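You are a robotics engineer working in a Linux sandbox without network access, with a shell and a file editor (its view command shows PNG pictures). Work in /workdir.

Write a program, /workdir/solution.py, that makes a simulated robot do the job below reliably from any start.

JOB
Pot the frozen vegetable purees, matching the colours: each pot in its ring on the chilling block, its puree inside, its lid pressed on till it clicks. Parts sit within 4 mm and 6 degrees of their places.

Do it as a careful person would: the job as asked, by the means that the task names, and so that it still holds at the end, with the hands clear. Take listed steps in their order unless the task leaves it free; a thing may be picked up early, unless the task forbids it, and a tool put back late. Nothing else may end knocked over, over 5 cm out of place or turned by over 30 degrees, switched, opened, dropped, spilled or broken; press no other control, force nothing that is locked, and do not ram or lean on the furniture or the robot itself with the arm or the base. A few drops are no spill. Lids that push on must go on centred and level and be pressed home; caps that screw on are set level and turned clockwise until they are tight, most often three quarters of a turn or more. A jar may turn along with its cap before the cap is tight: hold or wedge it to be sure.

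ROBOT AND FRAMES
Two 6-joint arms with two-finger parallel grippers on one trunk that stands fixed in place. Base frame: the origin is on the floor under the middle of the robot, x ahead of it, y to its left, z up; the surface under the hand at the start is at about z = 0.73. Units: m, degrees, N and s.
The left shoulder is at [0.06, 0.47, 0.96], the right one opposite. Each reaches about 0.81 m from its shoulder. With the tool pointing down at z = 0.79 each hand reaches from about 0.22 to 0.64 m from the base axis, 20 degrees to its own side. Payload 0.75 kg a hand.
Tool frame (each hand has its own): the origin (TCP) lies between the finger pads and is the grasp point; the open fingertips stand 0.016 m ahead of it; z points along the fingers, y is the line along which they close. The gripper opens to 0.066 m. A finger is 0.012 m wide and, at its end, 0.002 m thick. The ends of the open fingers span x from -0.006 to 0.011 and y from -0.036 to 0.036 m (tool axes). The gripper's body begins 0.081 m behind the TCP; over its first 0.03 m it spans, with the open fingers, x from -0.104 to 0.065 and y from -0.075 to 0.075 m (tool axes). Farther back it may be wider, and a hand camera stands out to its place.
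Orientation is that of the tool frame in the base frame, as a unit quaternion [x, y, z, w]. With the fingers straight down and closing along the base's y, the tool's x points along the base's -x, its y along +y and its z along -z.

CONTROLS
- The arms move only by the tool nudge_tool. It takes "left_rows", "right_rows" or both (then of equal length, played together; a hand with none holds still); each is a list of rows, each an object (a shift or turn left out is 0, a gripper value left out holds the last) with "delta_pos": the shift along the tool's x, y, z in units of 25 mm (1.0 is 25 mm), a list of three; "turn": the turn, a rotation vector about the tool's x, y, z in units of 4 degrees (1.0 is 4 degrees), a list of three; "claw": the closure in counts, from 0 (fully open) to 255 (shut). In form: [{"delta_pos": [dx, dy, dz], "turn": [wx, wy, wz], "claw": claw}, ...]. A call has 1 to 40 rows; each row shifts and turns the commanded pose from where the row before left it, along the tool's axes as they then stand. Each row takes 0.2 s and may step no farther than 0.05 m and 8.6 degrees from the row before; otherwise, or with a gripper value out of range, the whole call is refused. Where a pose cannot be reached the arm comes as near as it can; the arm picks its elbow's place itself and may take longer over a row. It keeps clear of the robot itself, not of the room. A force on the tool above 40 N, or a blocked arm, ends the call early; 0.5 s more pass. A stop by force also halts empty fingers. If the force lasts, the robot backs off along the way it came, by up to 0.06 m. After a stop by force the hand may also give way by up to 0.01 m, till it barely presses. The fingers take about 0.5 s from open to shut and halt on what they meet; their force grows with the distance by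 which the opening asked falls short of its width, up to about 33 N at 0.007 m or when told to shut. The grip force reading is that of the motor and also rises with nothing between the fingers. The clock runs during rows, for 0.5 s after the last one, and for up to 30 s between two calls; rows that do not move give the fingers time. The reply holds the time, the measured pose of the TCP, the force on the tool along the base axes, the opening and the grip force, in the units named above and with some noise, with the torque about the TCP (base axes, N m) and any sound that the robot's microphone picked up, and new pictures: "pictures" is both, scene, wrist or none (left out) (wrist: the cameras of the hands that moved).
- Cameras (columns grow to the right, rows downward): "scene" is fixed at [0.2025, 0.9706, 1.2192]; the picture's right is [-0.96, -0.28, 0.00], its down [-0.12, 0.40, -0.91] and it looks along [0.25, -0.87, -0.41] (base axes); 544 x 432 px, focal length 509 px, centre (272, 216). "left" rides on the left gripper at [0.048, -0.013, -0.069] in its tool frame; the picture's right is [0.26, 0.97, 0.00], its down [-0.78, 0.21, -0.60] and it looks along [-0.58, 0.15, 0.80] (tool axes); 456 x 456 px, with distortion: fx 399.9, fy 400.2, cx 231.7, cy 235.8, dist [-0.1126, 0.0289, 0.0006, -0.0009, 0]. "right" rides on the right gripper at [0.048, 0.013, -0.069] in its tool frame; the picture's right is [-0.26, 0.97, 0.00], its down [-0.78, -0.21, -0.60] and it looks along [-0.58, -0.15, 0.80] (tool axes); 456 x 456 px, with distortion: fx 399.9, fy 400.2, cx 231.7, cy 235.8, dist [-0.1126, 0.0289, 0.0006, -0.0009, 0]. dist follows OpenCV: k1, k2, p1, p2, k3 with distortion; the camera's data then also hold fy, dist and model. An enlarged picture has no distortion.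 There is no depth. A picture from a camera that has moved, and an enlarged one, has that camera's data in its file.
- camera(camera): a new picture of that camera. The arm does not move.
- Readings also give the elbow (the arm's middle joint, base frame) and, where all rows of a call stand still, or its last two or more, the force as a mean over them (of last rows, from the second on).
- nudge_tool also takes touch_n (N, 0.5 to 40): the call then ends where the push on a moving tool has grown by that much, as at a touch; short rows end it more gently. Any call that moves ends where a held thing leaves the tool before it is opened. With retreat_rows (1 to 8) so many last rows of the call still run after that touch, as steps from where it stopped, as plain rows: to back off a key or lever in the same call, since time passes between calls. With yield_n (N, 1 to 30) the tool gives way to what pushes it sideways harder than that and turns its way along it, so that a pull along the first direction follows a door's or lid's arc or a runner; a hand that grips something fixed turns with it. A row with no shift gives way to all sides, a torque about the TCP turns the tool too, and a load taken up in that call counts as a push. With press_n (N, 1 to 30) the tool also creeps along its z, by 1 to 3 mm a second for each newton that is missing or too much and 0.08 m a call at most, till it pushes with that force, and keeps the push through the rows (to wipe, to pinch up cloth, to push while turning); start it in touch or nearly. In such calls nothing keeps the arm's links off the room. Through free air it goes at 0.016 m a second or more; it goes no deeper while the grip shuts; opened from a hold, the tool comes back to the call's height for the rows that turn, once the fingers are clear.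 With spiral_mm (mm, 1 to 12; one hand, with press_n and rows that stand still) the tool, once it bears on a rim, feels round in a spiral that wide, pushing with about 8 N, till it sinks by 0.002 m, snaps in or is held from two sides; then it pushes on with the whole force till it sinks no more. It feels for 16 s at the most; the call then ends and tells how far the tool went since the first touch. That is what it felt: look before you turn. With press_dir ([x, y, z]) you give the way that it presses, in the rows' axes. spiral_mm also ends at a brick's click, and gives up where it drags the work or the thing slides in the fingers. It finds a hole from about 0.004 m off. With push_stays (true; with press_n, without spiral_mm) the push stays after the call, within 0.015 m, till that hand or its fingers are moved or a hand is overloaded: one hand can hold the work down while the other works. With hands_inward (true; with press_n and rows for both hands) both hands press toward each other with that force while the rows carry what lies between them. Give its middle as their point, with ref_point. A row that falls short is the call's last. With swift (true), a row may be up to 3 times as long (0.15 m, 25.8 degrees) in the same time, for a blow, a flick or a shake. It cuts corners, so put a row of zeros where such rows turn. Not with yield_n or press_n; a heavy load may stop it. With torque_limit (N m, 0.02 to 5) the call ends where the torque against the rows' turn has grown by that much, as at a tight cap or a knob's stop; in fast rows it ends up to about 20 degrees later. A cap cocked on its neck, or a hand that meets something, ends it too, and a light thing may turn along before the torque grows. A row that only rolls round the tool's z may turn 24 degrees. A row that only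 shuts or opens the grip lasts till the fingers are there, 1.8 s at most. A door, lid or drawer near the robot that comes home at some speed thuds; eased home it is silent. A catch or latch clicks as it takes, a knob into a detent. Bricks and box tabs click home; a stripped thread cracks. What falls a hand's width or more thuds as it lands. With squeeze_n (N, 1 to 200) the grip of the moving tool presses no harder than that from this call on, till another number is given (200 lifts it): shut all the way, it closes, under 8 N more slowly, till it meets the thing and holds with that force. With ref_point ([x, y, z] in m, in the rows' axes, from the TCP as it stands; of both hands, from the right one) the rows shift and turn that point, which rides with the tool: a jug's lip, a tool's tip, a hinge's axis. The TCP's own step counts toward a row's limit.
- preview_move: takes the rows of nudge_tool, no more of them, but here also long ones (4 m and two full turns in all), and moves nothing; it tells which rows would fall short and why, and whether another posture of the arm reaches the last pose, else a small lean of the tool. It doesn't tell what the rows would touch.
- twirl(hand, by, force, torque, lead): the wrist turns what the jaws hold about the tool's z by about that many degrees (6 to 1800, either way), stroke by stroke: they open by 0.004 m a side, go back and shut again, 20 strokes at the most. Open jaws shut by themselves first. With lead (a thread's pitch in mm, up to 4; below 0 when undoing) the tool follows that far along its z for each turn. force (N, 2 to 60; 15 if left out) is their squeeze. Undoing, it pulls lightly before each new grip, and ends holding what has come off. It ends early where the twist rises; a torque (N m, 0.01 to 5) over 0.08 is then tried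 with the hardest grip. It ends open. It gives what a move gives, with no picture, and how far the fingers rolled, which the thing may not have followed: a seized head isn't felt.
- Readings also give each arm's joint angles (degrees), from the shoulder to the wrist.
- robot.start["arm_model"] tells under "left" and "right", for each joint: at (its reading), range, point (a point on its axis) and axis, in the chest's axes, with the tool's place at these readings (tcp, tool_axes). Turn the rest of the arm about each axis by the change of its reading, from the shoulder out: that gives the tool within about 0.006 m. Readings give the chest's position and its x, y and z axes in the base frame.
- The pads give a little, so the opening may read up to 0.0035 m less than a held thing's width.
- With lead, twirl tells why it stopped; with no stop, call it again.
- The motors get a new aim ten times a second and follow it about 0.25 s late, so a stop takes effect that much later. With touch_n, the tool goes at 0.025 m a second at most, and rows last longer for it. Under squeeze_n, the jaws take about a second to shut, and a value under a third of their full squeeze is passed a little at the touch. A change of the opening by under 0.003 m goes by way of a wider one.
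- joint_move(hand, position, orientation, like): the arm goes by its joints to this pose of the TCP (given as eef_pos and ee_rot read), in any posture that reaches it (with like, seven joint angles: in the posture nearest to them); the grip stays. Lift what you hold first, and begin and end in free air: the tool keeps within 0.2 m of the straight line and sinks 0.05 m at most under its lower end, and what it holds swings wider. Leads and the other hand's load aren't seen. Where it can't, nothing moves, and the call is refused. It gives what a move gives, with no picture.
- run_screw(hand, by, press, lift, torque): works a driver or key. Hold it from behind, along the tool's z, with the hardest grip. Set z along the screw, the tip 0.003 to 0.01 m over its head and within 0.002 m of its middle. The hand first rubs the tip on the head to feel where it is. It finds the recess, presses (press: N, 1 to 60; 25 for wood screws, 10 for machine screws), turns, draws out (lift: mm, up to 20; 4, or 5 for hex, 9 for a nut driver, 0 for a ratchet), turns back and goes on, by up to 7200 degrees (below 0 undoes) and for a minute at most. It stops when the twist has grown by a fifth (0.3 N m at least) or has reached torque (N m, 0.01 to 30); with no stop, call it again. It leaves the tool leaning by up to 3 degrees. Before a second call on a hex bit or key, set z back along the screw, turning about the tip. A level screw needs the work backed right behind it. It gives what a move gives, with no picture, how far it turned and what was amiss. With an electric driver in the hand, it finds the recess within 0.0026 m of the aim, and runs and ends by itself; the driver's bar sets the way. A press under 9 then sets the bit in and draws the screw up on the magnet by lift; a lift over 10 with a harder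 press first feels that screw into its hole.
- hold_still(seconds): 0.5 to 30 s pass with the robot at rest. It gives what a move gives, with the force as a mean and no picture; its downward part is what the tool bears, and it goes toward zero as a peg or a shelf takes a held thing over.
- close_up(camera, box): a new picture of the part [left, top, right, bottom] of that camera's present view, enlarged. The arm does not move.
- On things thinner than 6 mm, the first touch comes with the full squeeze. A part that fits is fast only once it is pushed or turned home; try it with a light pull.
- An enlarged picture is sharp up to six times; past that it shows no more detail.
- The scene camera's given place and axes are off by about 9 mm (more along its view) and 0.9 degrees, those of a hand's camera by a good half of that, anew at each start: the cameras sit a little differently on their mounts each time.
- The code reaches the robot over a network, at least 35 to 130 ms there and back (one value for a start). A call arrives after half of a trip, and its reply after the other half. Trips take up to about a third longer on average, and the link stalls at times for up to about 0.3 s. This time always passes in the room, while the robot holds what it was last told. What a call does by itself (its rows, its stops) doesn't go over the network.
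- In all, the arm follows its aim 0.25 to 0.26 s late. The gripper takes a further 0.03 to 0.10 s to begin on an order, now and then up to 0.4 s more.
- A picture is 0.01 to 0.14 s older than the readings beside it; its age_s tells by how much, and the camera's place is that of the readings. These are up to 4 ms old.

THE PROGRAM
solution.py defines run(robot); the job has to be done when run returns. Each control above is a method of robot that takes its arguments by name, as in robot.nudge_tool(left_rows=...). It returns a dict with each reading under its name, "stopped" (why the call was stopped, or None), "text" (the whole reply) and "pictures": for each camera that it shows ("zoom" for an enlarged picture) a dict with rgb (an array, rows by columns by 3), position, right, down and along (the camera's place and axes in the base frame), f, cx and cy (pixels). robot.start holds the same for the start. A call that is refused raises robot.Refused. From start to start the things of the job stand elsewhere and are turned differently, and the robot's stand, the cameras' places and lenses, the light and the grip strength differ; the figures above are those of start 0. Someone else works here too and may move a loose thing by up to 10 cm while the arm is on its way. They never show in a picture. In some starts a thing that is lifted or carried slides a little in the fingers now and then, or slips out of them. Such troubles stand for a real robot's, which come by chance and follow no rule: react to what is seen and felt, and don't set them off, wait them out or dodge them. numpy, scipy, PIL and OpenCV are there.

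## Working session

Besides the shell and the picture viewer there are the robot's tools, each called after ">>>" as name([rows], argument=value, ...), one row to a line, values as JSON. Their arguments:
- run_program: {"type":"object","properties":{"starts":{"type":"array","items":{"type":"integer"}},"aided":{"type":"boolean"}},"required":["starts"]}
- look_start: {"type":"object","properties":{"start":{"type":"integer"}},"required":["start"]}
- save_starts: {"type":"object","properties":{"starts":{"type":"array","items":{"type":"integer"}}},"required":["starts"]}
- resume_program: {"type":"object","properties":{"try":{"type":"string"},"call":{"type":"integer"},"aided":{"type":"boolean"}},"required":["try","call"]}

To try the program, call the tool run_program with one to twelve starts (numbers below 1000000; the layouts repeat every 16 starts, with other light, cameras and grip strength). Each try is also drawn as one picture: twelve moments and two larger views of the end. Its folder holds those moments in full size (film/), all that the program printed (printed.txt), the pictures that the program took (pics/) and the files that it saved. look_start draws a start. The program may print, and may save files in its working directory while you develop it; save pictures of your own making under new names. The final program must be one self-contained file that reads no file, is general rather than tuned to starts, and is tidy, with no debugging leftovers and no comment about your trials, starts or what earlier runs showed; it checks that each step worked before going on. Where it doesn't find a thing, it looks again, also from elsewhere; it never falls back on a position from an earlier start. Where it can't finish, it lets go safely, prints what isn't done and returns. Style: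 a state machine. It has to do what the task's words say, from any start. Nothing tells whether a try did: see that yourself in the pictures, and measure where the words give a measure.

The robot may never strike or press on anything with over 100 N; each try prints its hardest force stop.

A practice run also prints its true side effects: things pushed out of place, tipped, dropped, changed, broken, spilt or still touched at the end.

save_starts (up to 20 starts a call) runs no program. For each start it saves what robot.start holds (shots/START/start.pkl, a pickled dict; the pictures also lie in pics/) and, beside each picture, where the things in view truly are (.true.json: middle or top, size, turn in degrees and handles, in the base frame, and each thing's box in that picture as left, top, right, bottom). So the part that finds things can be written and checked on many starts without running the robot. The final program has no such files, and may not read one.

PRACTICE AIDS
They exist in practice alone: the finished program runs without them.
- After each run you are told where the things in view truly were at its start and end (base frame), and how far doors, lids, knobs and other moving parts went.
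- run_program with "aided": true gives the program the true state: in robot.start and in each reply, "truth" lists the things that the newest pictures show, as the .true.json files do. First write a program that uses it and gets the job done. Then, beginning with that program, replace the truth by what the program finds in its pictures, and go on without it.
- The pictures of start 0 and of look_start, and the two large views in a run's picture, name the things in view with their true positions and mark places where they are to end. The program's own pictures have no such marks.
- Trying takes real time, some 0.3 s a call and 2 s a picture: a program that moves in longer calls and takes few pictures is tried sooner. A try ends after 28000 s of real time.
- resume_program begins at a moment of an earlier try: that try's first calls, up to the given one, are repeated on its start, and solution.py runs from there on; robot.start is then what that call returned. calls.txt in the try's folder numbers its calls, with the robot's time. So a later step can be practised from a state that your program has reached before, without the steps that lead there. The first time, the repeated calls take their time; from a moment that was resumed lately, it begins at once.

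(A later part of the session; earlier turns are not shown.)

View /workdir/v/scene0.png

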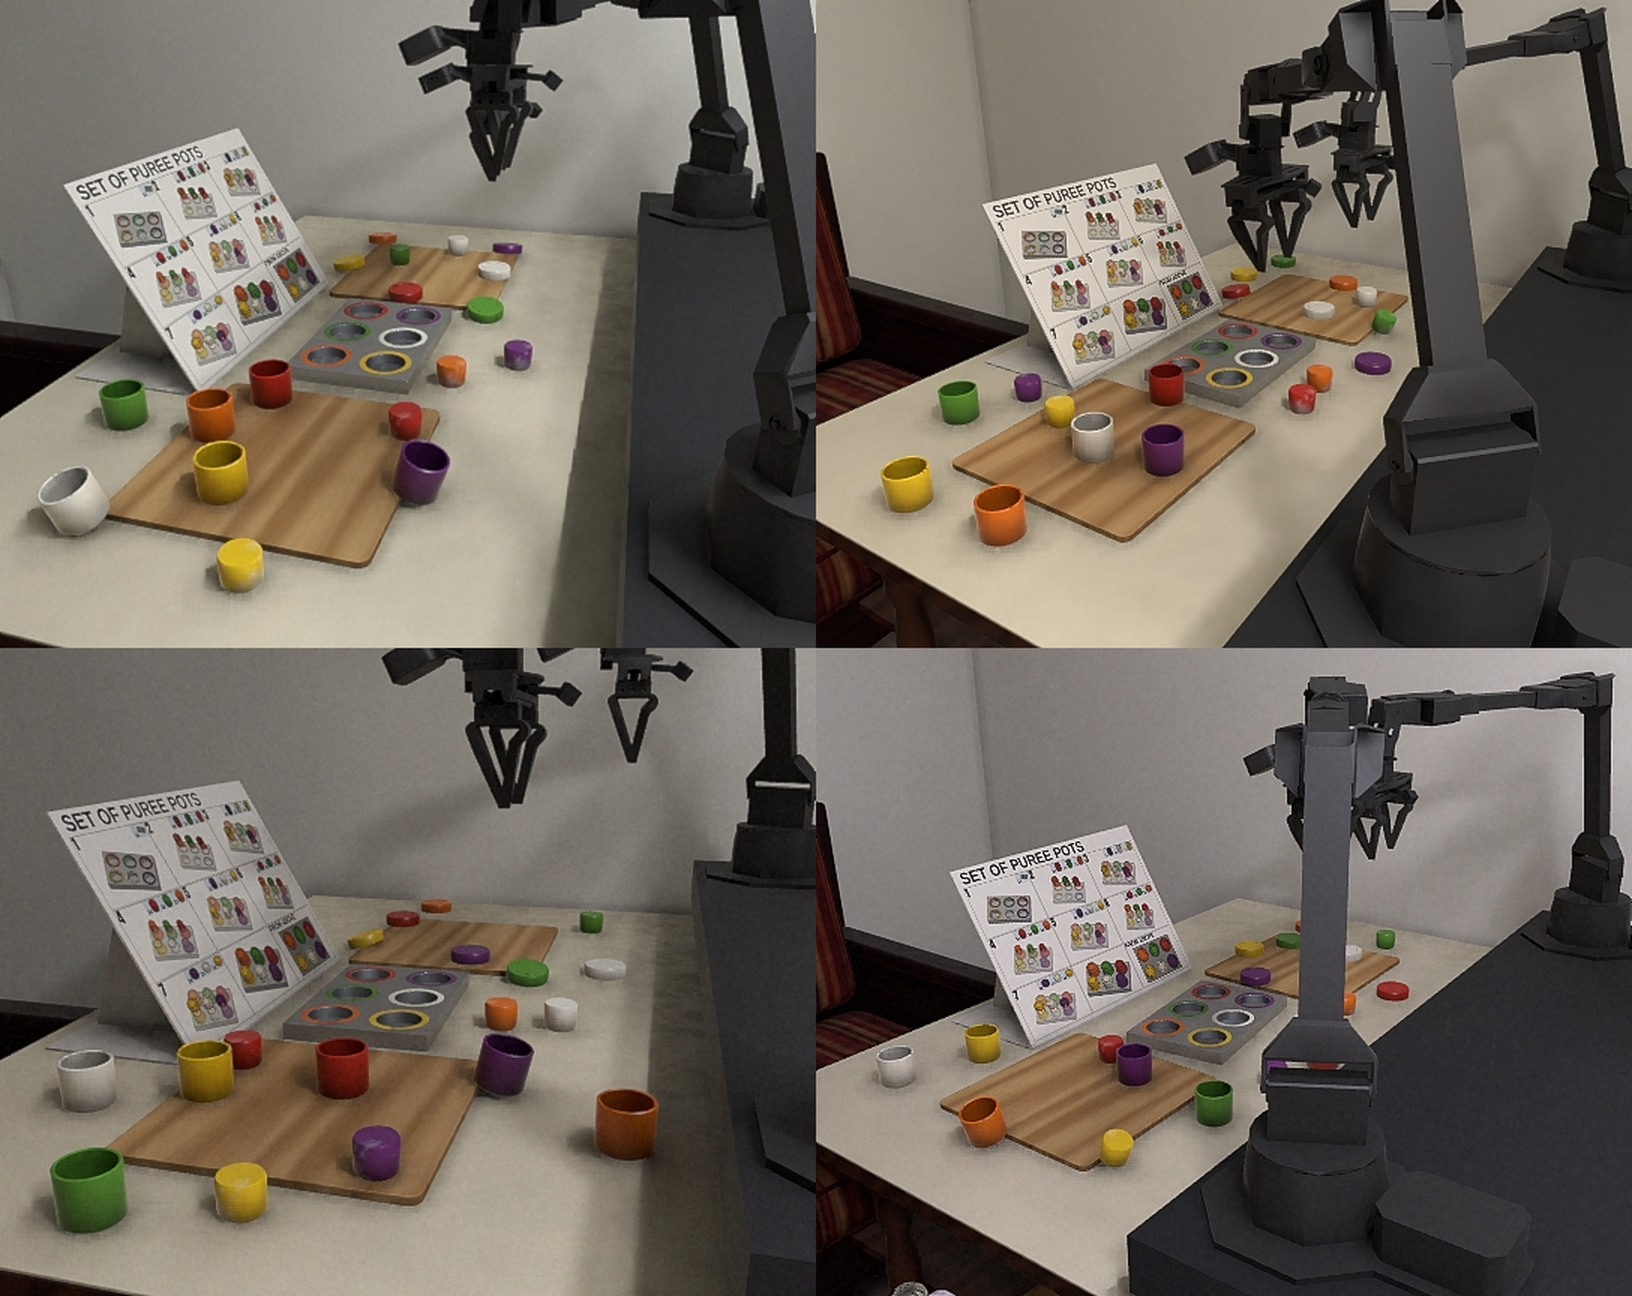

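View /workdir/v/scene2.png

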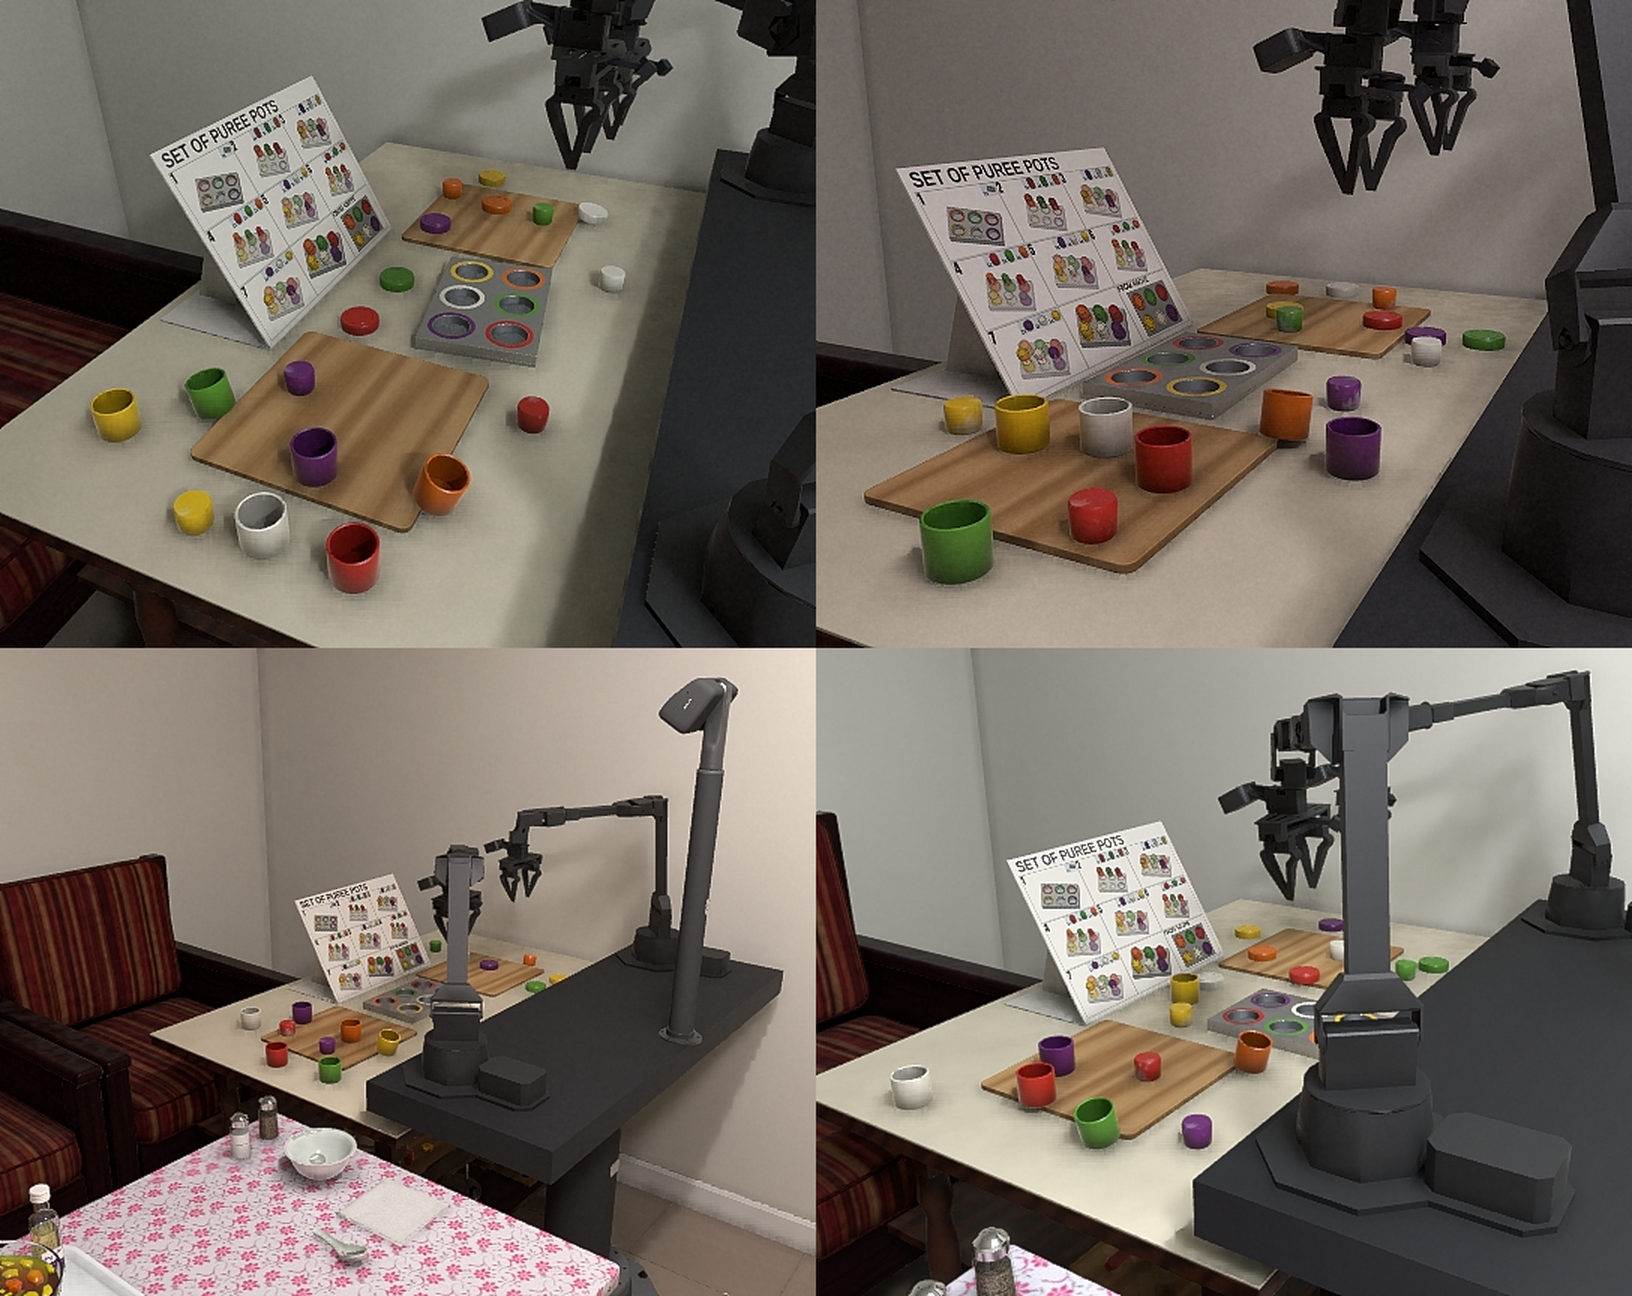

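View /workdir/v/scene3.png

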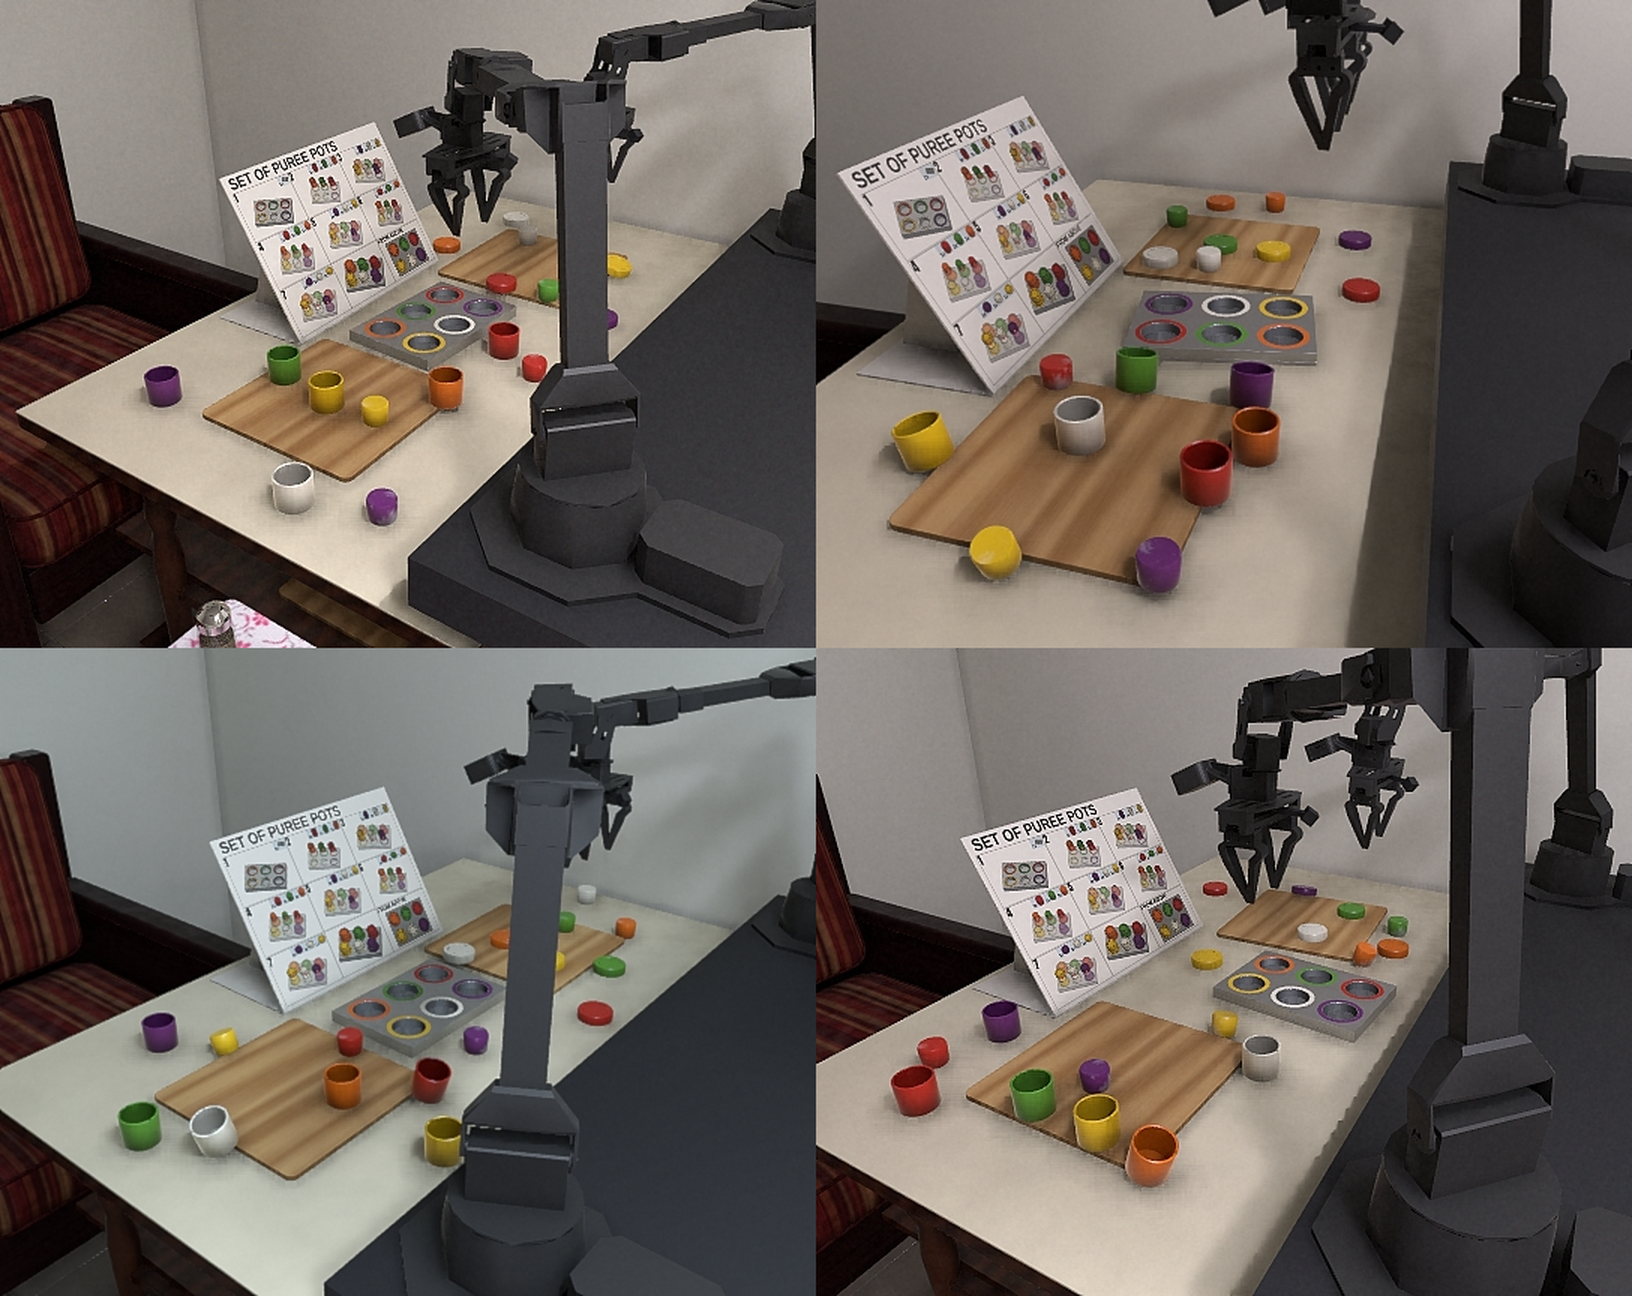

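View /workdir/v/left0.png

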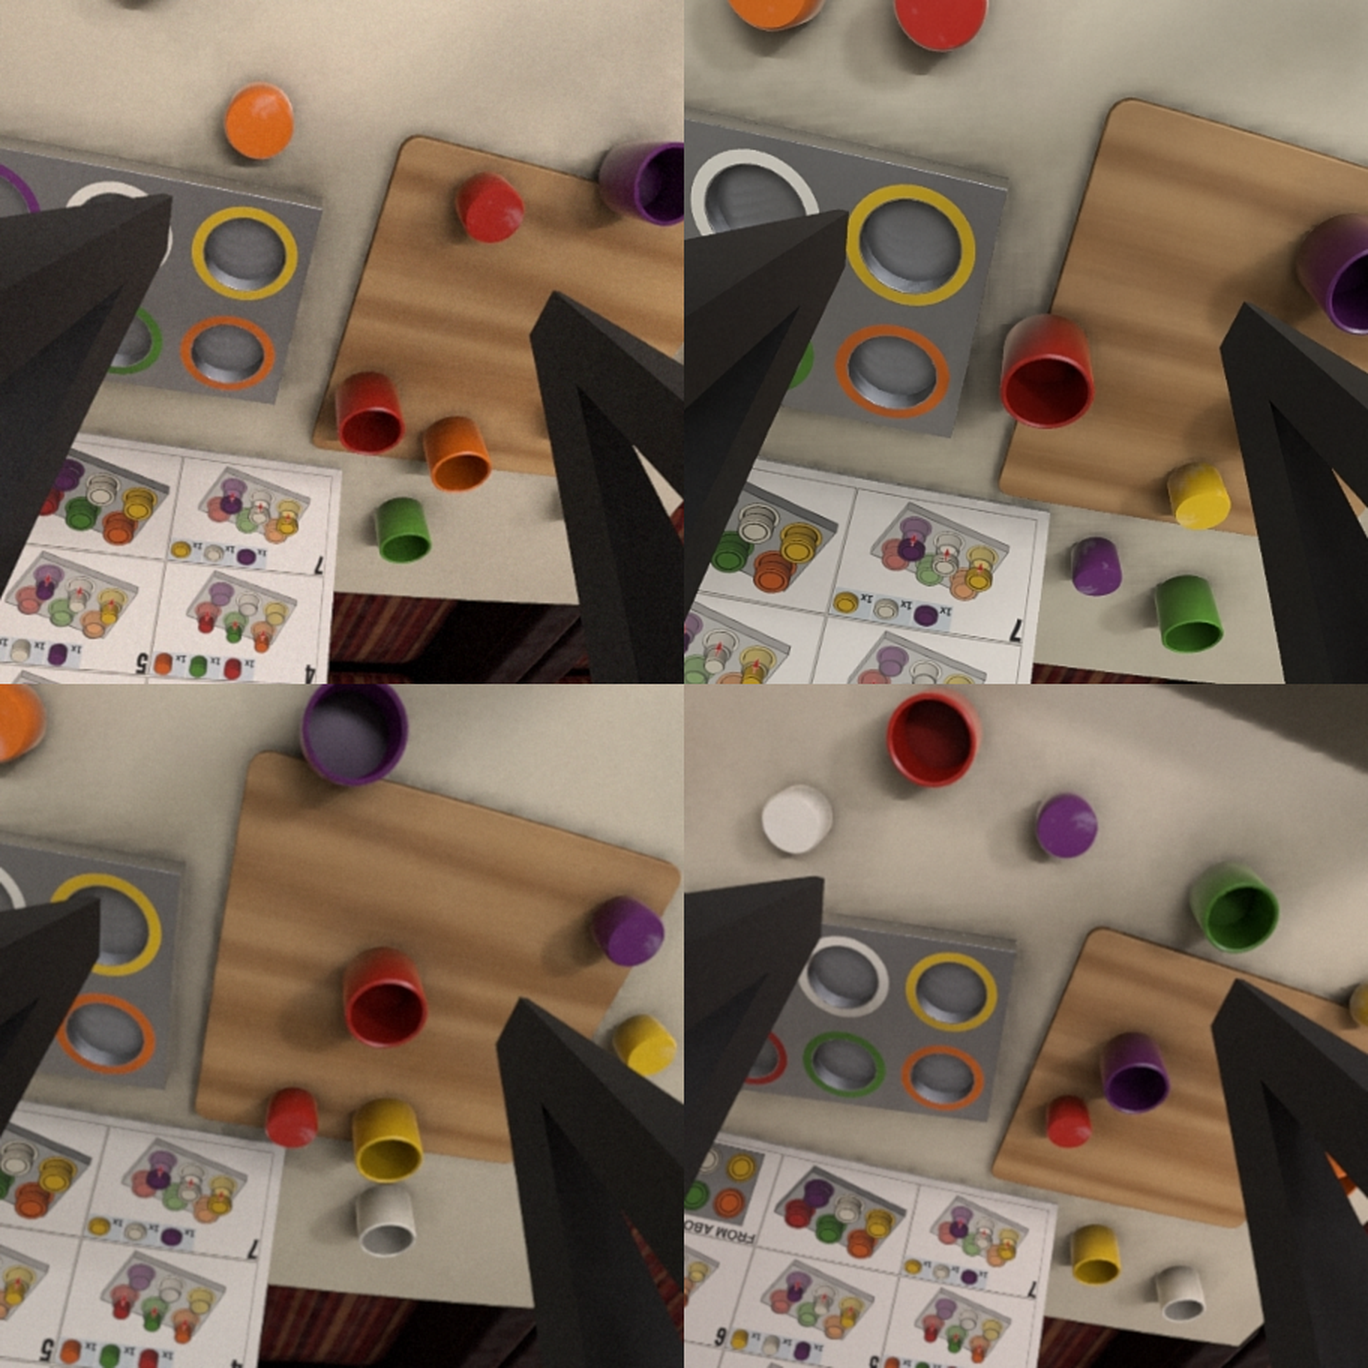

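```bash
cd /workdir; cat > solution.py <<'E'
import numpy as np, pickle, os, time
from scipy.spatial.transform import Rotation as Rot
def run(robot):
    print(os.getcwd(), os.listdir('.'), [m for m in dir(robot) if not m.startswith('_')])
    log=[]
    def rec(tag,r):
        log.append((tag,r)); print('==',tag, r['time'] if 'time' in r else None, r['stopped'])
        return r
    r=robot.start
    print(r.keys())
    def show(r,h='left'): print('   ',r[h+'_eef_pos'],r[h+'_ee_rot'],r[h+'_force'],r[h+'_joint angles'],r[h+'_opening'])
    show(r)
    r=rec('zoom',robot.close_up(camera='scene',box=[30,80,230,270])); print(r['text'])
    for i in range(3):
        r=rec('zero',robot.nudge_tool(left_rows=[{}]*2)); show(r)
    print(r['text'])
    def goto(r,h,p,R,pic='none',claw=None):
        p0=np.array(r[h+'_eef_pos']);R0=Rot.from_quat(r[h+'_ee_rot'])
        d=np.array(p)-p0; w=(R0.inv()*R).as_rotvec()
        n=int(max(np.linalg.norm(d)/0.03,np.degrees(np.linalg.norm(w))/7,1))+1
        rows=[]
        for i in range(n):
            Ri=R0*Rot.from_rotvec(w*i/n)
            rows.append({'delta_pos':list(Ri.inv().apply(d/n)/0.025),'turn':list(np.degrees(w/n)/4)})
            if claw is not None: rows[-1]['claw']=claw
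        r=rec('goto %s'%(p,),robot.nudge_tool(**{h+'_rows':rows},pictures=pic)); show(r,h)
        return r
    D=Rot.from_quat([0,1,0,0])
    r=goto(r,'left',[0.50,0.0,0.95],D,'wrist')
    r=rec('zoom',robot.close_up(camera='left',box=[100,250,350,456])); print(r['text'])
    r=rec('hold',robot.hold_still(seconds=1)); show(r)
    r=goto(r,'left',[0.49,0.0,0.86],D,'wrist')
    r=goto(r,'left',[0.49,0.0,0.80],D,'both')
    r=goto(r,'left',[0.49,0.0,0.80],D,'wrist',claw=128)
    r=goto(r,'left',[0.49,0.0,0.80],D,'wrist',claw=255)
    r=goto(r,'left',[0.49,0.0,0.88],D,claw=0)
    r=goto(r,'left',[0.565,0.383,0.88],D,'wrist')
    r=goto(r,'left',[0.565,0.383,0.83],D,'both')
    r=rec('zoom',robot.close_up(camera='scene',box=[90,200,210,340]))
    r=goto(r,'right',[0.537,-0.179,0.85],D,'wrist')
    r=goto(r,'right',[0.537,-0.179,0.80],D,'wrist')
    r=rec('zoom',robot.close_up(camera='scene',box=[230,160,350,250]))
    print(robot.preview_move(left_rows=[{'delta_pos':[-10,0,2]}])['text'])
    pickle.dump(log,open('log.pkl','wb'))
E
```

```text
(no output)
```

>>> run_program(starts=[0], aided=true)

```text
start 0: the program crashed; ended at 17 s after 15 calls; force stops 0; side effects: none; picture: runs/003_start0/film.png
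truly, at the start (base frame, m): chilling block middle [0.53, 0.0, 0.74], turned -90.0 degrees; orange freezer pot middle [0.632, 0.284, 0.761], turned 42.0 degrees; frozen carrot puree middle [0.4, 0.077, 0.745], turned 176.0 degrees; green freezer pot middle [0.754, 0.276, 0.752], turned 87.0 degrees; frozen pea puree middle [0.595, -0.341, 0.754], turned 99.0 degrees; red freezer pot middle [0.599, 0.197, 0.761], turned -46.0 degrees; frozen tomato puree middle [0.418, 0.227, 0.754], turned 103.0 degrees; yellow freezer pot middle [0.565, 0.383, 0.761], turned -5.0 degrees; frozen pumpkin puree middle [0.493, 0.484, 0.745], turned -127.0 degrees; white freezer pot middle [0.682, 0.457, 0.757], turned -99.0 degrees; frozen potato puree middle [0.503, -0.422, 0.754], turned 104.0 degrees; purple freezer pot middle [0.374, 0.324, 0.757], turned 33.0 degrees; frozen beetroot puree middle [0.323, 0.006, 0.745], turned -178.0 degrees; orange pot lid middle [0.669, -0.468, 0.742], turned 18.0 degrees; green pot lid middle [0.398, -0.15, 0.743], turned 175.0 degrees; red pot lid middle [0.537, -0.179, 0.747], turned -24.0 degrees
truly, at the end (base frame, m): chilling block middle [0.53, 0.0, 0.74], turned -90.0 degrees; orange freezer pot middle [0.632, 0.284, 0.761], turned 42.0 degrees; frozen carrot puree middle [0.4, 0.077, 0.745], turned 176.0 degrees; green freezer pot middle [0.754, 0.276, 0.752], turned 87.0 degrees; frozen pea puree middle [0.595, -0.341, 0.754], turned 99.0 degrees; red freezer pot middle [0.599, 0.197, 0.761], turned -46.0 degrees; frozen tomato puree middle [0.418, 0.227, 0.754], turned 103.0 degrees; yellow freezer pot middle [0.565, 0.383, 0.761], turned -5.0 degrees; frozen pumpkin puree middle [0.493, 0.484, 0.745], turned -127.0 degrees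; white freezer pot middle [0.682, 0.457, 0.757], turned -99.0 degrees; frozen potato puree middle [0.503, -0.422, 0.754], turned 104.0 degrees; purple freezer pot middle [0.374, 0.324, 0.757], turned 33.0 degrees; frozen beetroot puree middle [0.323, 0.006, 0.745], turned -178.0 degrees; orange pot lid middle [0.669, -0.468, 0.742], turned 18.0 degrees; green pot lid middle [0.398, -0.15, 0.743], turned 175.0 degrees; red pot lid middle [0.537, -0.179, 0.747], turned -24.0 degrees
3279, 1.21]
right_eef_pos: [0.3882, -0.15, 0.971]
right_ee_rot: [-0.003, 1.0, -0.009, -0.007]
right_force: [2.3, 1.0, 1.0]
right_mean force: [1.67, 1.1, 0.87]
right_wrist_torque: [-0.03, 0.09, 0.05]
right_opening: 0.0659
right_grasp_force: 0.1
right_joint angles: [44.3, 21.8, 0.0, 77.0, -0.1, 82.5, 43.9]
right_elbow: [0.1791, -0.354, 1.2169]
left joints allow a turn about the tool's z of: [220.0, -120.0]
chest position: [0.0, 0.0001, 0.9599]
chest axes: [[1.0, 0.0, 0.0], [0.0, 1.0, 0.0], [0.0, 0.0, 1.0]]
== goto [0.5, 0.0, 0.95] 4.8 None
    [0.4187, 0.0452, 0.9898] [0.002, 1.0, 0.008, -0.009] [-0.5, -0.2, 0.4] [49.7, 56.0, 0.0, 12.3, 0.2, 113.1, 49.6] 0.0659
== zoom None None
1.75 times; it has an f, cx and cy of its own
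== hold 6.5 None
    [0.4198, 0.0447, 0.987] [0.002, 1.0, 0.008, -0.009] [0.0, -0.9, -1.5] [49.7, 56.4, 0.0, 11.9, 0.2, 113.0, 49.6] 0.0659
== goto [0.49, 0.0, 0.86] 7.3 None
    [0.4247, 0.0417, 0.9814] [0.002, 1.0, 0.002, -0.004] [-1.4, 0.0, 1.7] [49.5, 56.7, 0.0, 12.5, 0.2, 111.2, 49.4] 0.0659
== goto [0.49, 0.0, 0.8] 8.3 None
    [0.4341, 0.0362, 0.9554] [0.001, 1.0, 0.001, -0.003] [-0.2, 1.1, 1.4] [49.2, 59.5, 0.0, 12.3, 0.2, 108.5, 49.0] 0.0659
== goto [0.49, 0.0, 0.8] 9.4 None
    [0.444, 0.0312, 0.9185] [0.002, 1.0, 0.002, -0.004] [-1.7, 1.3, 0.7] [48.8, 62.6, 0.0, 13.3, 0.2, 104.6, 48.5] 0.0331
== goto [0.49, 0.0, 0.8] 10.7 None
    [0.4472, 0.0282, 0.9009] [0.003, 1.0, 0.003, -0.003] [-3.5, 3.3, -0.6] [48.8, 63.7, 0.0, 14.5, 0.0, 102.3, 48.4] 0.0
== goto [0.49, 0.0, 0.88] 12.0 None
    [0.448, 0.0289, 0.8861] [0.002, 1.0, 0.011, -0.007] [1.1, -1.3, -2.2] [48.7, 66.4, 0.0, 12.0, -0.2, 103.1, 48.4] 0.0659
== goto [0.565, 0.383, 0.88] 15.3 None
    [0.5645, 0.3835, 0.8892] [-0.007, 1.0, -0.017, 0.003] [-8.0, 1.1, -0.3] [9.0, 35.1, 0.0, 70.9, 1.9, 73.4, 9.2] 0.0659
== goto [0.565, 0.383, 0.83] 16.4 None
    [0.5703, 0.3834, 0.834] [0.001, 1.0, -0.004, 0.005] [1.7, 0.4, 1.6] [9.5, 40.1, 0.0, 72.9, 0.4, 66.3, 9.2] 0.0659
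== zoom None None
Traceback (most recent call last):
  File "solution.py", line 40, in run
    r=goto(r,'right',[0.537,-0.179,0.85],D,'wrist')
  File "solution.py", line 18, in goto
    p0=np.array(r[h+'_eef_pos']);R0=Rot.from_quat(r[h+'_ee_rot'])
                ~^^^^^^^^^^^^^^
KeyError: 'right_eef_pos'
```

```bash
cd /workdir; ls runs/003_start0 runs/003_start0/pics | head -60; head -c 2600 runs/003_start0/printed.txt; cat runs/003_start0/calls.txt | cut -c1-200
```

```text
runs/003_start0:
calls.txt
film
film.png
pics
printed.txt
solution.py

runs/003_start0/pics:
000_left.json
000_left.png
000_right.json
000_right.png
000_scene.json
000_scene.png
001_zoom.json
001_zoom.png
005_left.json
005_left.png
006_zoom.json
006_zoom.png
009_left.json
009_left.png
010_left.json
010_left.png
010_scene.json
010_scene.png
011_left.json
011_left.png
012_left.json
012_left.png
014_left.json
014_left.png
016_left.json
016_left.png
016_scene.json
016_scene.png
017_zoom.json
017_zoom.png
/workdir/runs/003_start0 ['.link', 'solution.py', 'printed.txt', 'pics'] ['Refused', 'start']
dict_keys(['stopped', 'text', 'time', 'left_eef_pos', 'left_ee_rot', 'left_force', 'left_wrist_torque', 'left_opening', 'left_grasp_force', 'left_joint angles', 'left_elbow', 'right_eef_pos', 'right_ee_rot', 'right_force', 'right_wrist_torque', 'right_opening', 'right_grasp_force', 'right_joint angles', 'right_elbow', 'chest position', 'chest axes', 'truth', 'pictures', 'arm_model'])
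    [0.3411, 0.0921, 1.0342] [0.003, 1.0, 0.01, -0.007] [-0.2, 0.1, 1.1] [53.3, 24.1, 0.0, 61.3, 0.1, 96.0, 53.0] 0.0659
== zoom None None
2.27 times; it has an f, cx and cy of its own
== zero 1.1 None
    [0.3414, 0.0917, 1.0337] [0.002, 1.0, 0.008, -0.007] [0.4, 0.0, -0.9] [53.3, 24.1, 0.0, 61.4, 0.1, 95.8, 53.0] 0.0659
== zero 2.1 None
    [0.3414, 0.0917, 1.0337] [0.002, 1.0, 0.008, -0.007] [1.1, -1.2, 0.2] [53.3, 24.1, 0.0, 61.4, 0.1, 95.8, 53.0] 0.0659
== zero 3.1 None
    [0.3414, 0.0918, 1.0337] [0.002, 1.0, 0.008, -0.007] [1.1, -0.2, 0.2] [53.3, 24.1, 0.0, 61.4, 0.1, 95.8, 53.0] 0.0659
time: 3.1
left_eef_pos: [0.3414, 0.0918, 1.0337]
left_ee_rot: [0.002, 1.0, 0.008, -0.007]
left_force: [1.1, -0.2, 0.2]
left_mean force: [0.88, -1.07, 0.26]
left_wrist_torque: [-0.02, -0.02, 0.0]
left_opening: 0.0659
left_grasp_force: 0.1
left_joint angles: [53.3, 24.1, 0.0, 61.4, 0.1, 95.8, 53.0]
left_elbow: [0.1661, 0.3279, 1.21]
right_eef_pos: [0.3882, -0.15, 0.971]
right_ee_rot: [-0.003, 1.0, -0.009, -0.007]
right_force: [2.3, 1.0, 1.0]
right_mean force: [1.67, 1.1, 0.87]
right_wrist_torque: [-0.03, 0.09, 0.05]
right_opening: 0.0659
right_grasp_force: 0.1
right_joint angles: [44.3, 21.8, 0.0, 77.0, -0.1, 82.5, 43.9]
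right_elbow: [0.1791, -0.354, 1.2169]
left joints allow a turn about the tool's z of: [220.0, -120.0]
chest position: [0.0, 0.0001, 0.9599]
chest axes: [[1.0, 0.0, 0.0], [0.0, 1.0, 0.0], [0.0, 0.0, 1.0]]
== goto [0.5, 0.0, 0.95] 4.8 None
    [0.4187, 0.0452, 0.9898] [0.002, 1.0, 0.008, -0.009] [-0.5, -0.2, 0.4] [49.7, 56.0, 0.0, 12.3, 0.2, 113.1, 49.6] 0.0659
== zoom None None
1.75 times; it has an f, cx and cy of its own
== hold 6.5 None
    [0.4198, 0.0447, 0.987] [0.002, 1.0, 0.008, -0.009] [0.0, -0.9, -1.5] [49.7, 56.4, 0.0, 11.9, 0.2, 113.0, 49.6] 0.0659
== goto [0.49, 0.0, 0.86] 7.3 None
    [0.4247, 0.0417, 0.9814] [0.002, 1.0, 0.002, -0.004] [-1.4, 0.0, 1.7] [49.5, 56.7, 0.0, 12.5, 0.2, 111.2, 49.4] 0.0659
== goto [0.49, 0.0, 0.8] 8.3 None
    [0.4341, 0.0362, 0.9554] [0.001, 1.0, 0.001, -0.003] [-0.2, 1.1, 1.4] [49.2, 59.5, 0.0, 12.3, 0.2, 108.5, 49.0] 0.0659
== goto [1 0.1 s close_up
2 1.1 s nudge_tool
3 2.1 s nudge_tool
4 3.1 s nudge_tool
5 4.8 s nudge_tool
6 4.9 s close_up
7 6.5 s hold_still
8 7.3 s nudge_tool
9 8.3 s nudge_tool
10 9.4 s nudge_tool
11 10.7 s nudge_tool
12 12.0 s nudge_tool
13 15.3 s nudge_tool
14 16.4 s nudge_tool
15 16.6 s close_up
```

View /workdir/runs/003_start0/pics/001_zoom.png

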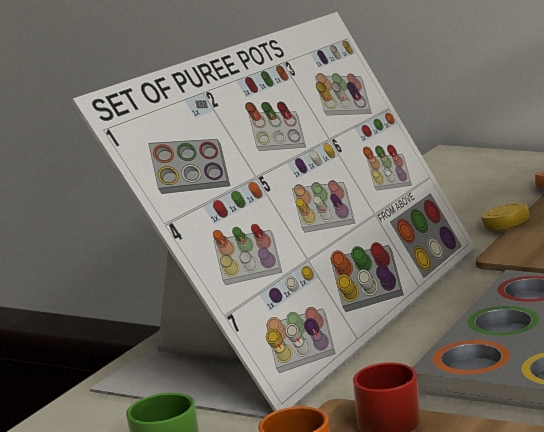

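```bash
cd /workdir; cat > m.py <<'E'
import sys,numpy as np
from PIL import Image
def mosaic(files,out,cols=3,scale=1.0):
    ims=[Image.open(f).convert('RGB') if isinstance(f,str) else Image.fromarray(f) for f in files]
    w=max(i.width for i in ims);h=max(i.height for i in ims)
    rows=(len(ims)+cols-1)//cols
    M=Image.new('RGB',(w*min(cols,len(ims)),h*rows))
    for k,i in enumerate(ims): M.paste(i,(w*(k%cols),h*(k//cols)))
    if scale!=1: M=M.resize((int(M.width*scale),int(M.height*scale)),Image.LANCZOS)
    M.save(out)
if __name__=='__main__':
    mosaic(sys.argv[4:],sys.argv[1],int(sys.argv[2]),float(sys.argv[3]))
E
cd runs/003_start0/pics; python3 /workdir/m.py /workdir/v/a.png 3 1 006_zoom.png 010_left.png 011_left.png 012_left.png 016_left.png 017_zoom.png; cat 006_zoom.json
```

```text
{"position": [0.3735, 0.0312, 1.0587], "right": [-0.2528, 0.9674, 0.0168], "down": [0.7865, 0.1953, 0.5858], "along": [0.5635, 0.1614, -0.8102], "f": 698.0, "cx": 239.9, "cy": 14.8, "age_s": 0.028}
```

View /workdir/v/a.png

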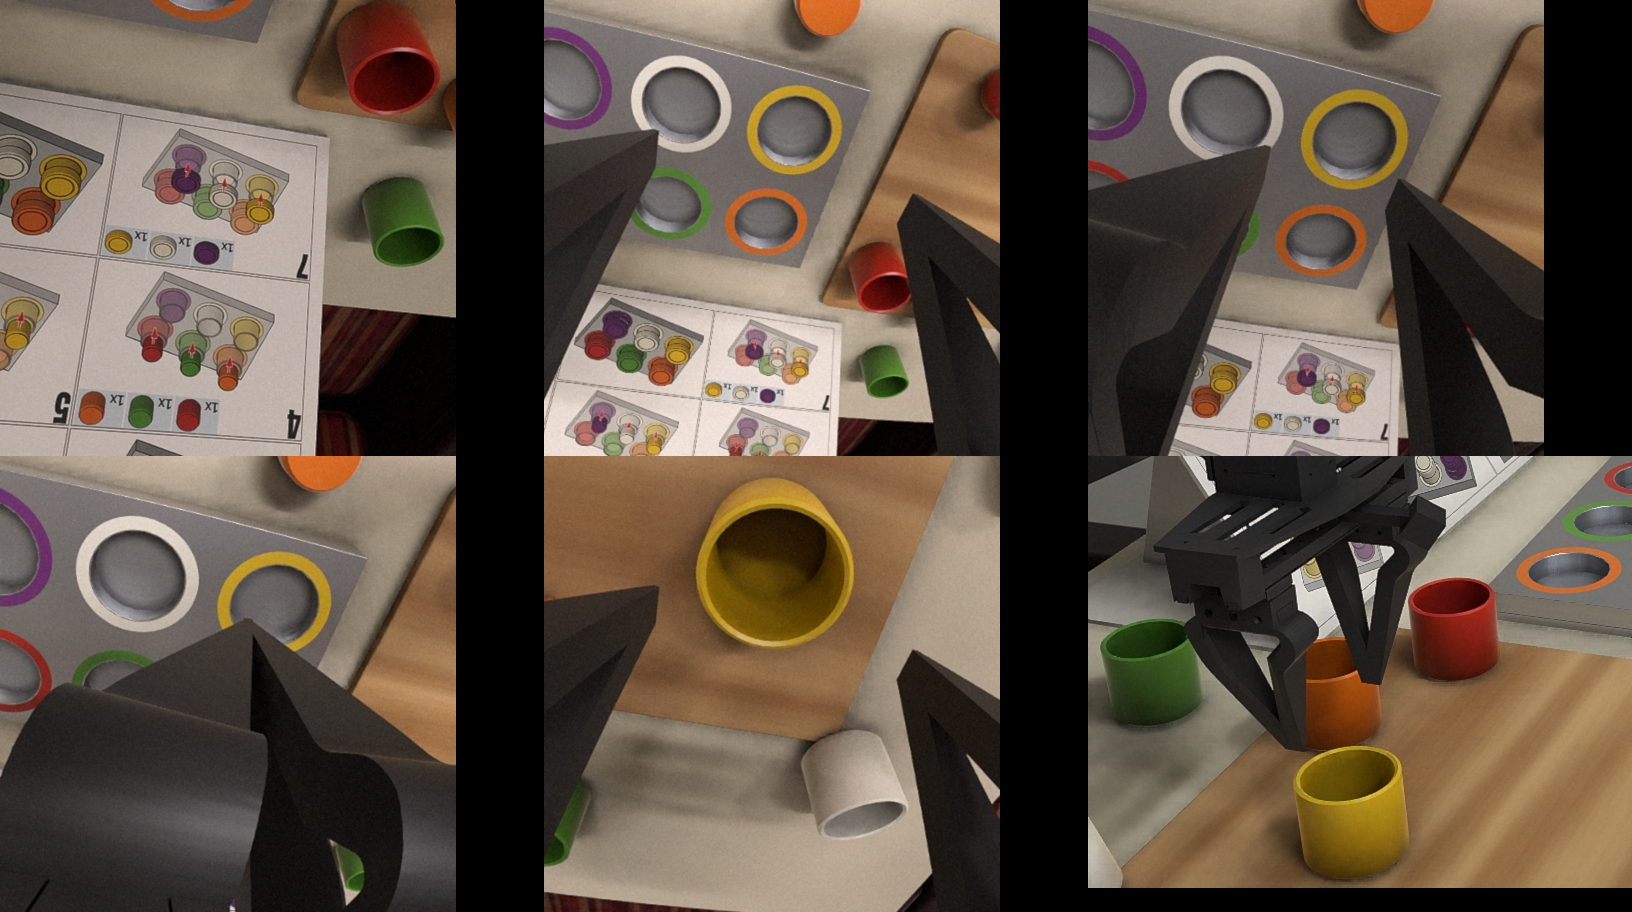

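```bash
cd /workdir; mkdir -p dev; cat > dev/kin.py <<'E'
import numpy as np
from scipy.spatial.transform import Rotation as Rot
SH={'left':np.array([0.06,0.47,0.96]),'right':np.array([0.06,-0.47,0.96])}
UP,FORE,HAND,BEND=0.3059,0.300,0.1998,np.radians(11.31)
def aim(psi,th):
    p,t=np.radians([psi,th])
    z=np.array([np.sin(t)*np.cos(p),np.sin(t)*np.sin(p),-np.cos(t)])
    x=np.array([np.cos(t)*np.cos(p),np.cos(t)*np.sin(p),np.sin(t)])
    return np.column_stack([x,np.cross(z,x),z])
def fk(h,q):
    s=-1 if h=='left' else 1
    q=np.radians(q)
    R1=Rot.from_euler('z',s*q[0]).as_matrix()
    ry=lambda a:Rot.from_euler('y',a).as_matrix()
    rz=lambda a:Rot.from_euler('z',a).as_matrix()
    e=SH[h]+R1@ry(q[1]+BEND)@[0,0,UP]
    Rf=R1@ry(q[1]+q[3])
    w=e+Rf@[0,0,FORE]
    R=Rf@rz(s*q[4])@ry(q[5])@rz(s*q[6])
    return w+HAND*R[:,2],R
def ik(h,p,R):
    s=-1 if h=='left' else 1
    w=p-HAND*R[:,2]-SH[h]
    az=np.arctan2(w[1],w[0]);r=np.hypot(w[0],w[1]);d=np.linalg.norm(w)
    c=(d*d-UP**2-FORE**2)/(2*UP*FORE)
    if abs(c)>1: return None
    b=np.arccos(c)
    a=np.arctan2(r,w[2])-np.arctan2(FORE*np.sin(b),UP+FORE*np.cos(b))
    Rf=Rot.from_euler('ZY',[az,a+b]).as_matrix()
    e=Rot.from_matrix(Rf.T@R).as_euler('ZYZ')
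    return np.degrees([s*az,a-BEND,0,b+BEND,s*e[0],e[1],s*e[2]])
def radial(h,p): 
    d=np.array(p)-SH[h]; return np.degrees(np.arctan2(d[1],d[0]))
if __name__=='__main__':
    import pickle
    for s in (0,1):
      st=pickle.load(open(f'/workdir/shots/{s}/start.pkl','rb'))
      for h in SH:
        p,R=fk(h,st['arm_model'][h]['at']);print(p,st[h+'_eef_pos'],Rot.from_matrix(R).as_quat(),st[h+'_ee_rot'],ik(h,p,R))
    for d in (-30,-15,-8,8,15,30):
        p=np.array([0.57,0,0.78]);print(d,ik('left',p,aim(radial('left',p)+d,36)),ik('right',p,aim(radial('right',p)+d,36)))
E
python3 -c "
import numpy as np; np.set_printoptions(precision=4,suppress=True,linewidth=200)
import runpy; runpy.run_path('dev/kin.py',run_name='__main__')"
cat > solution.py <<'E'
import sys; sys.path.insert(0,'/workdir/dev')
import numpy as np, pickle, os, time
from kin import *
np.set_printoptions(precision=4,suppress=True,linewidth=200)
def run(robot):
    log=[]; S={'r':robot.start}
    def rec(tag,r):
        log.append((tag,r))
        if 'time' in r: S['r']=r
        return r
    def pose(h): return np.array(S['r'][h+'_eef_pos']),Rot.from_quat(S['r'][h+'_ee_rot']).as_matrix()
    def goto(h,p,R,pic='none',claw=None,tag='',wait=0):
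        p0,R0=pose(h);R0=Rot.from_matrix(R0)
        d=np.array(p)-p0; w=(R0.inv()*Rot.from_matrix(R)).as_rotvec()
        n=int(max(np.linalg.norm(d)/0.03,np.degrees(np.linalg.norm(w))/7,0))+1
        rows=[]
        for i in range(n):
            Ri=R0*Rot.from_rotvec(w*i/n)
            rows.append({'delta_pos':list(Ri.inv().apply(d/n)/0.025),'turn':list(np.degrees(w/n)/4)})
            if claw is not None: rows[-1]['claw']=claw
        r=rec((h,tag,p,R),robot.nudge_tool(**{h+'_rows':rows+[{}]*wait},pictures=pic))
        p1,R1=pose(h)
        print(len(log),tag,r['time'],r['stopped'],'err mm',(p1-p)*1000,'deg',np.degrees(Rot.from_matrix(R1@R.T).as_rotvec()),r[h+'_joint angles'],r[h+'_force'])
        return r
    def zoom(h):
        c=robot.start['pictures']['scene'];p,R=pose(h);d=p-0.08*R[:,2]-c['position'];z=d@c['along']
        u=c['cx']+c['f']*(d@c['right'])/z;v=c['cy']+c['f']*(d@c['down'])/z;s=c['f']*0.15/z
        box=[max(0,int(u-s*1.26)),max(0,int(v-s)),min(544,int(u+s*1.26)),min(432,int(v+s))]
        rec(('zoom',h,p,R),robot.close_up(camera='scene',box=box))
    P=np.array([0.42,0.25,0.87])
    c=robot.start['pictures']['scene'];v=P+[0,0,0.08]-c['position'];v/=np.linalg.norm(v)
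    z=np.array([0,0,-1.0]);z-=v*(z@v);z/=np.linalg.norm(z)
    R=np.column_stack([np.cross(-v,z),-v,z]);print(R)
    goto('left',P,R,wait=2);zoom('left')
    R2=R@Rot.from_euler('z',90,degrees=True).as_matrix()
    goto('left',P,R2,wait=2);zoom('left')
    goto('left',P,R2,claw=255,wait=4);zoom('left')
    for h,sg in (('left',1),('right',-1)):
        P=np.array([0.45,0.15*sg,0.92])
        R=aim(radial(h,P)+20*sg,30)
        print(ik(h,P,R))
        r=rec('jm',robot.joint_move(hand=h,position=list(P),orientation=list(Rot.from_matrix(R).as_quat()),like=list(ik(h,P,R))));print(r['text'])
        goto(h,P,R,claw=0,wait=3)
        for (x,y,z),d,t in [((0.5,0.03,0.92),20,36),((0.5,0.03,0.86),20,36),((0.5,0.03,0.81),20,36),((0.57,0.0,0.86),15,38),((0.57,0.0,0.80),15,38),
                            ((0.49,0.08,0.86),15,20),((0.49,0.08,0.80),15,20),((0.49,0.08,0.84),45,30),((0.49,-0.04,0.84),15,36),((0.44,0.04,0.86),15,5),((0.5,0.03,0.86),20,36)]:
            P=np.array([x,y*sg,z]);R=aim(radial(h,P)+d*sg,t)
            goto(h,P,R,'wrist',tag='view',wait=2)
        for ax in range(3):
            for st in (0.002,0.002,0.002,0.002,0.002,-0.002,-0.002,-0.002,-0.002,-0.002):
                p0,R0=pose(h);d=np.zeros(3);d[ax]=st
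                r=rec('step',robot.nudge_tool(**{h+'_rows':[{'delta_pos':list(R0.T@d/0.025)}]}))
                print('step',d*1000,(pose(h)[0]-p0)*1000,np.degrees(Rot.from_matrix(pose(h)[1]@R0.T).as_rotvec()),r[h+'_force'])
        p0,R0=pose(h);rec('hold',robot.hold_still(seconds=3));print('hold',(pose(h)[0]-p0)*1000)
        P=np.array([0.40,0.35*sg,0.92]);goto(h,P,aim(radial(h,P)+20*sg,30),'wrist',tag='park')
    pickle.dump(log,open('log.pkl','wb'))
E
```

```text
[0.3413 0.0919 1.034 ] [0.3411, 0.0921, 1.0342] [ 0.0026  0.9999  0.0092 -0.0078] [0.003, 1.0, 0.01, -0.007] [53.32 24.06  0.   61.29  0.08 96.03 53.03]
[ 0.3883 -0.1496  0.9709] [0.3879, -0.1499, 0.9711] [-0.003   0.9999 -0.0082 -0.0087] [-0.003, 1.0, -0.008, -0.009] [44.29 21.77  0.   76.98  0.02 82.62 43.94]
[0.3968 0.1284 0.9673] [0.3965, 0.1286, 0.9673] [ 0.0029  0.9999  0.0084 -0.0082] [0.003, 1.0, 0.009, -0.008] [45.41 26.26  0.   70.52 -0.01 84.57 45.08]
[ 0.3895 -0.1473  0.9642] [0.3892, -0.1476, 0.9646] [-0.0015  0.9999 -0.0089 -0.009 ] [-0.001, 1.0, -0.009, -0.009] [44.41 22.55  0.   77.06 -0.01 81.84 44.24]
-30 [ 36.9966  69.6929   0.      33.0546  26.6228  49.8885 131.9621] [  48.3288   69.6929    0.       33.0546  -26.6228   49.8885 -131.9621]
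-15 [ 39.6633  64.2441   0.      44.1509  17.0762  38.2095 151.7026] [  45.6621   64.2441    0.       44.1509  -17.0762   38.2095 -151.7026]
-8 [ 41.0408  63.1583   0.      46.3676   9.7997  35.2552 164.1621] [  44.2846   63.1583    0.       46.3676   -9.7997   35.2552 -164.1621]
8 [  44.2846   63.1583    0.       46.3676   -9.7997   35.2552 -164.1621] [ 41.0408  63.1583   0.      46.3676   9.7997  35.2552 164.1621]
15 [  45.6621   64.2441    0.       44.1509  -17.0762   38.2095 -151.7026] [ 39.6633  64.2441   0.      44.1509  17.0762  38.2095 151.7026]
30 [  48.3288   69.6929    0.       33.0546  -26.6228   49.8885 -131.9621] [ 36.9966  69.6929   0.      33.0546  26.6228  49.8885 131.9621]
```

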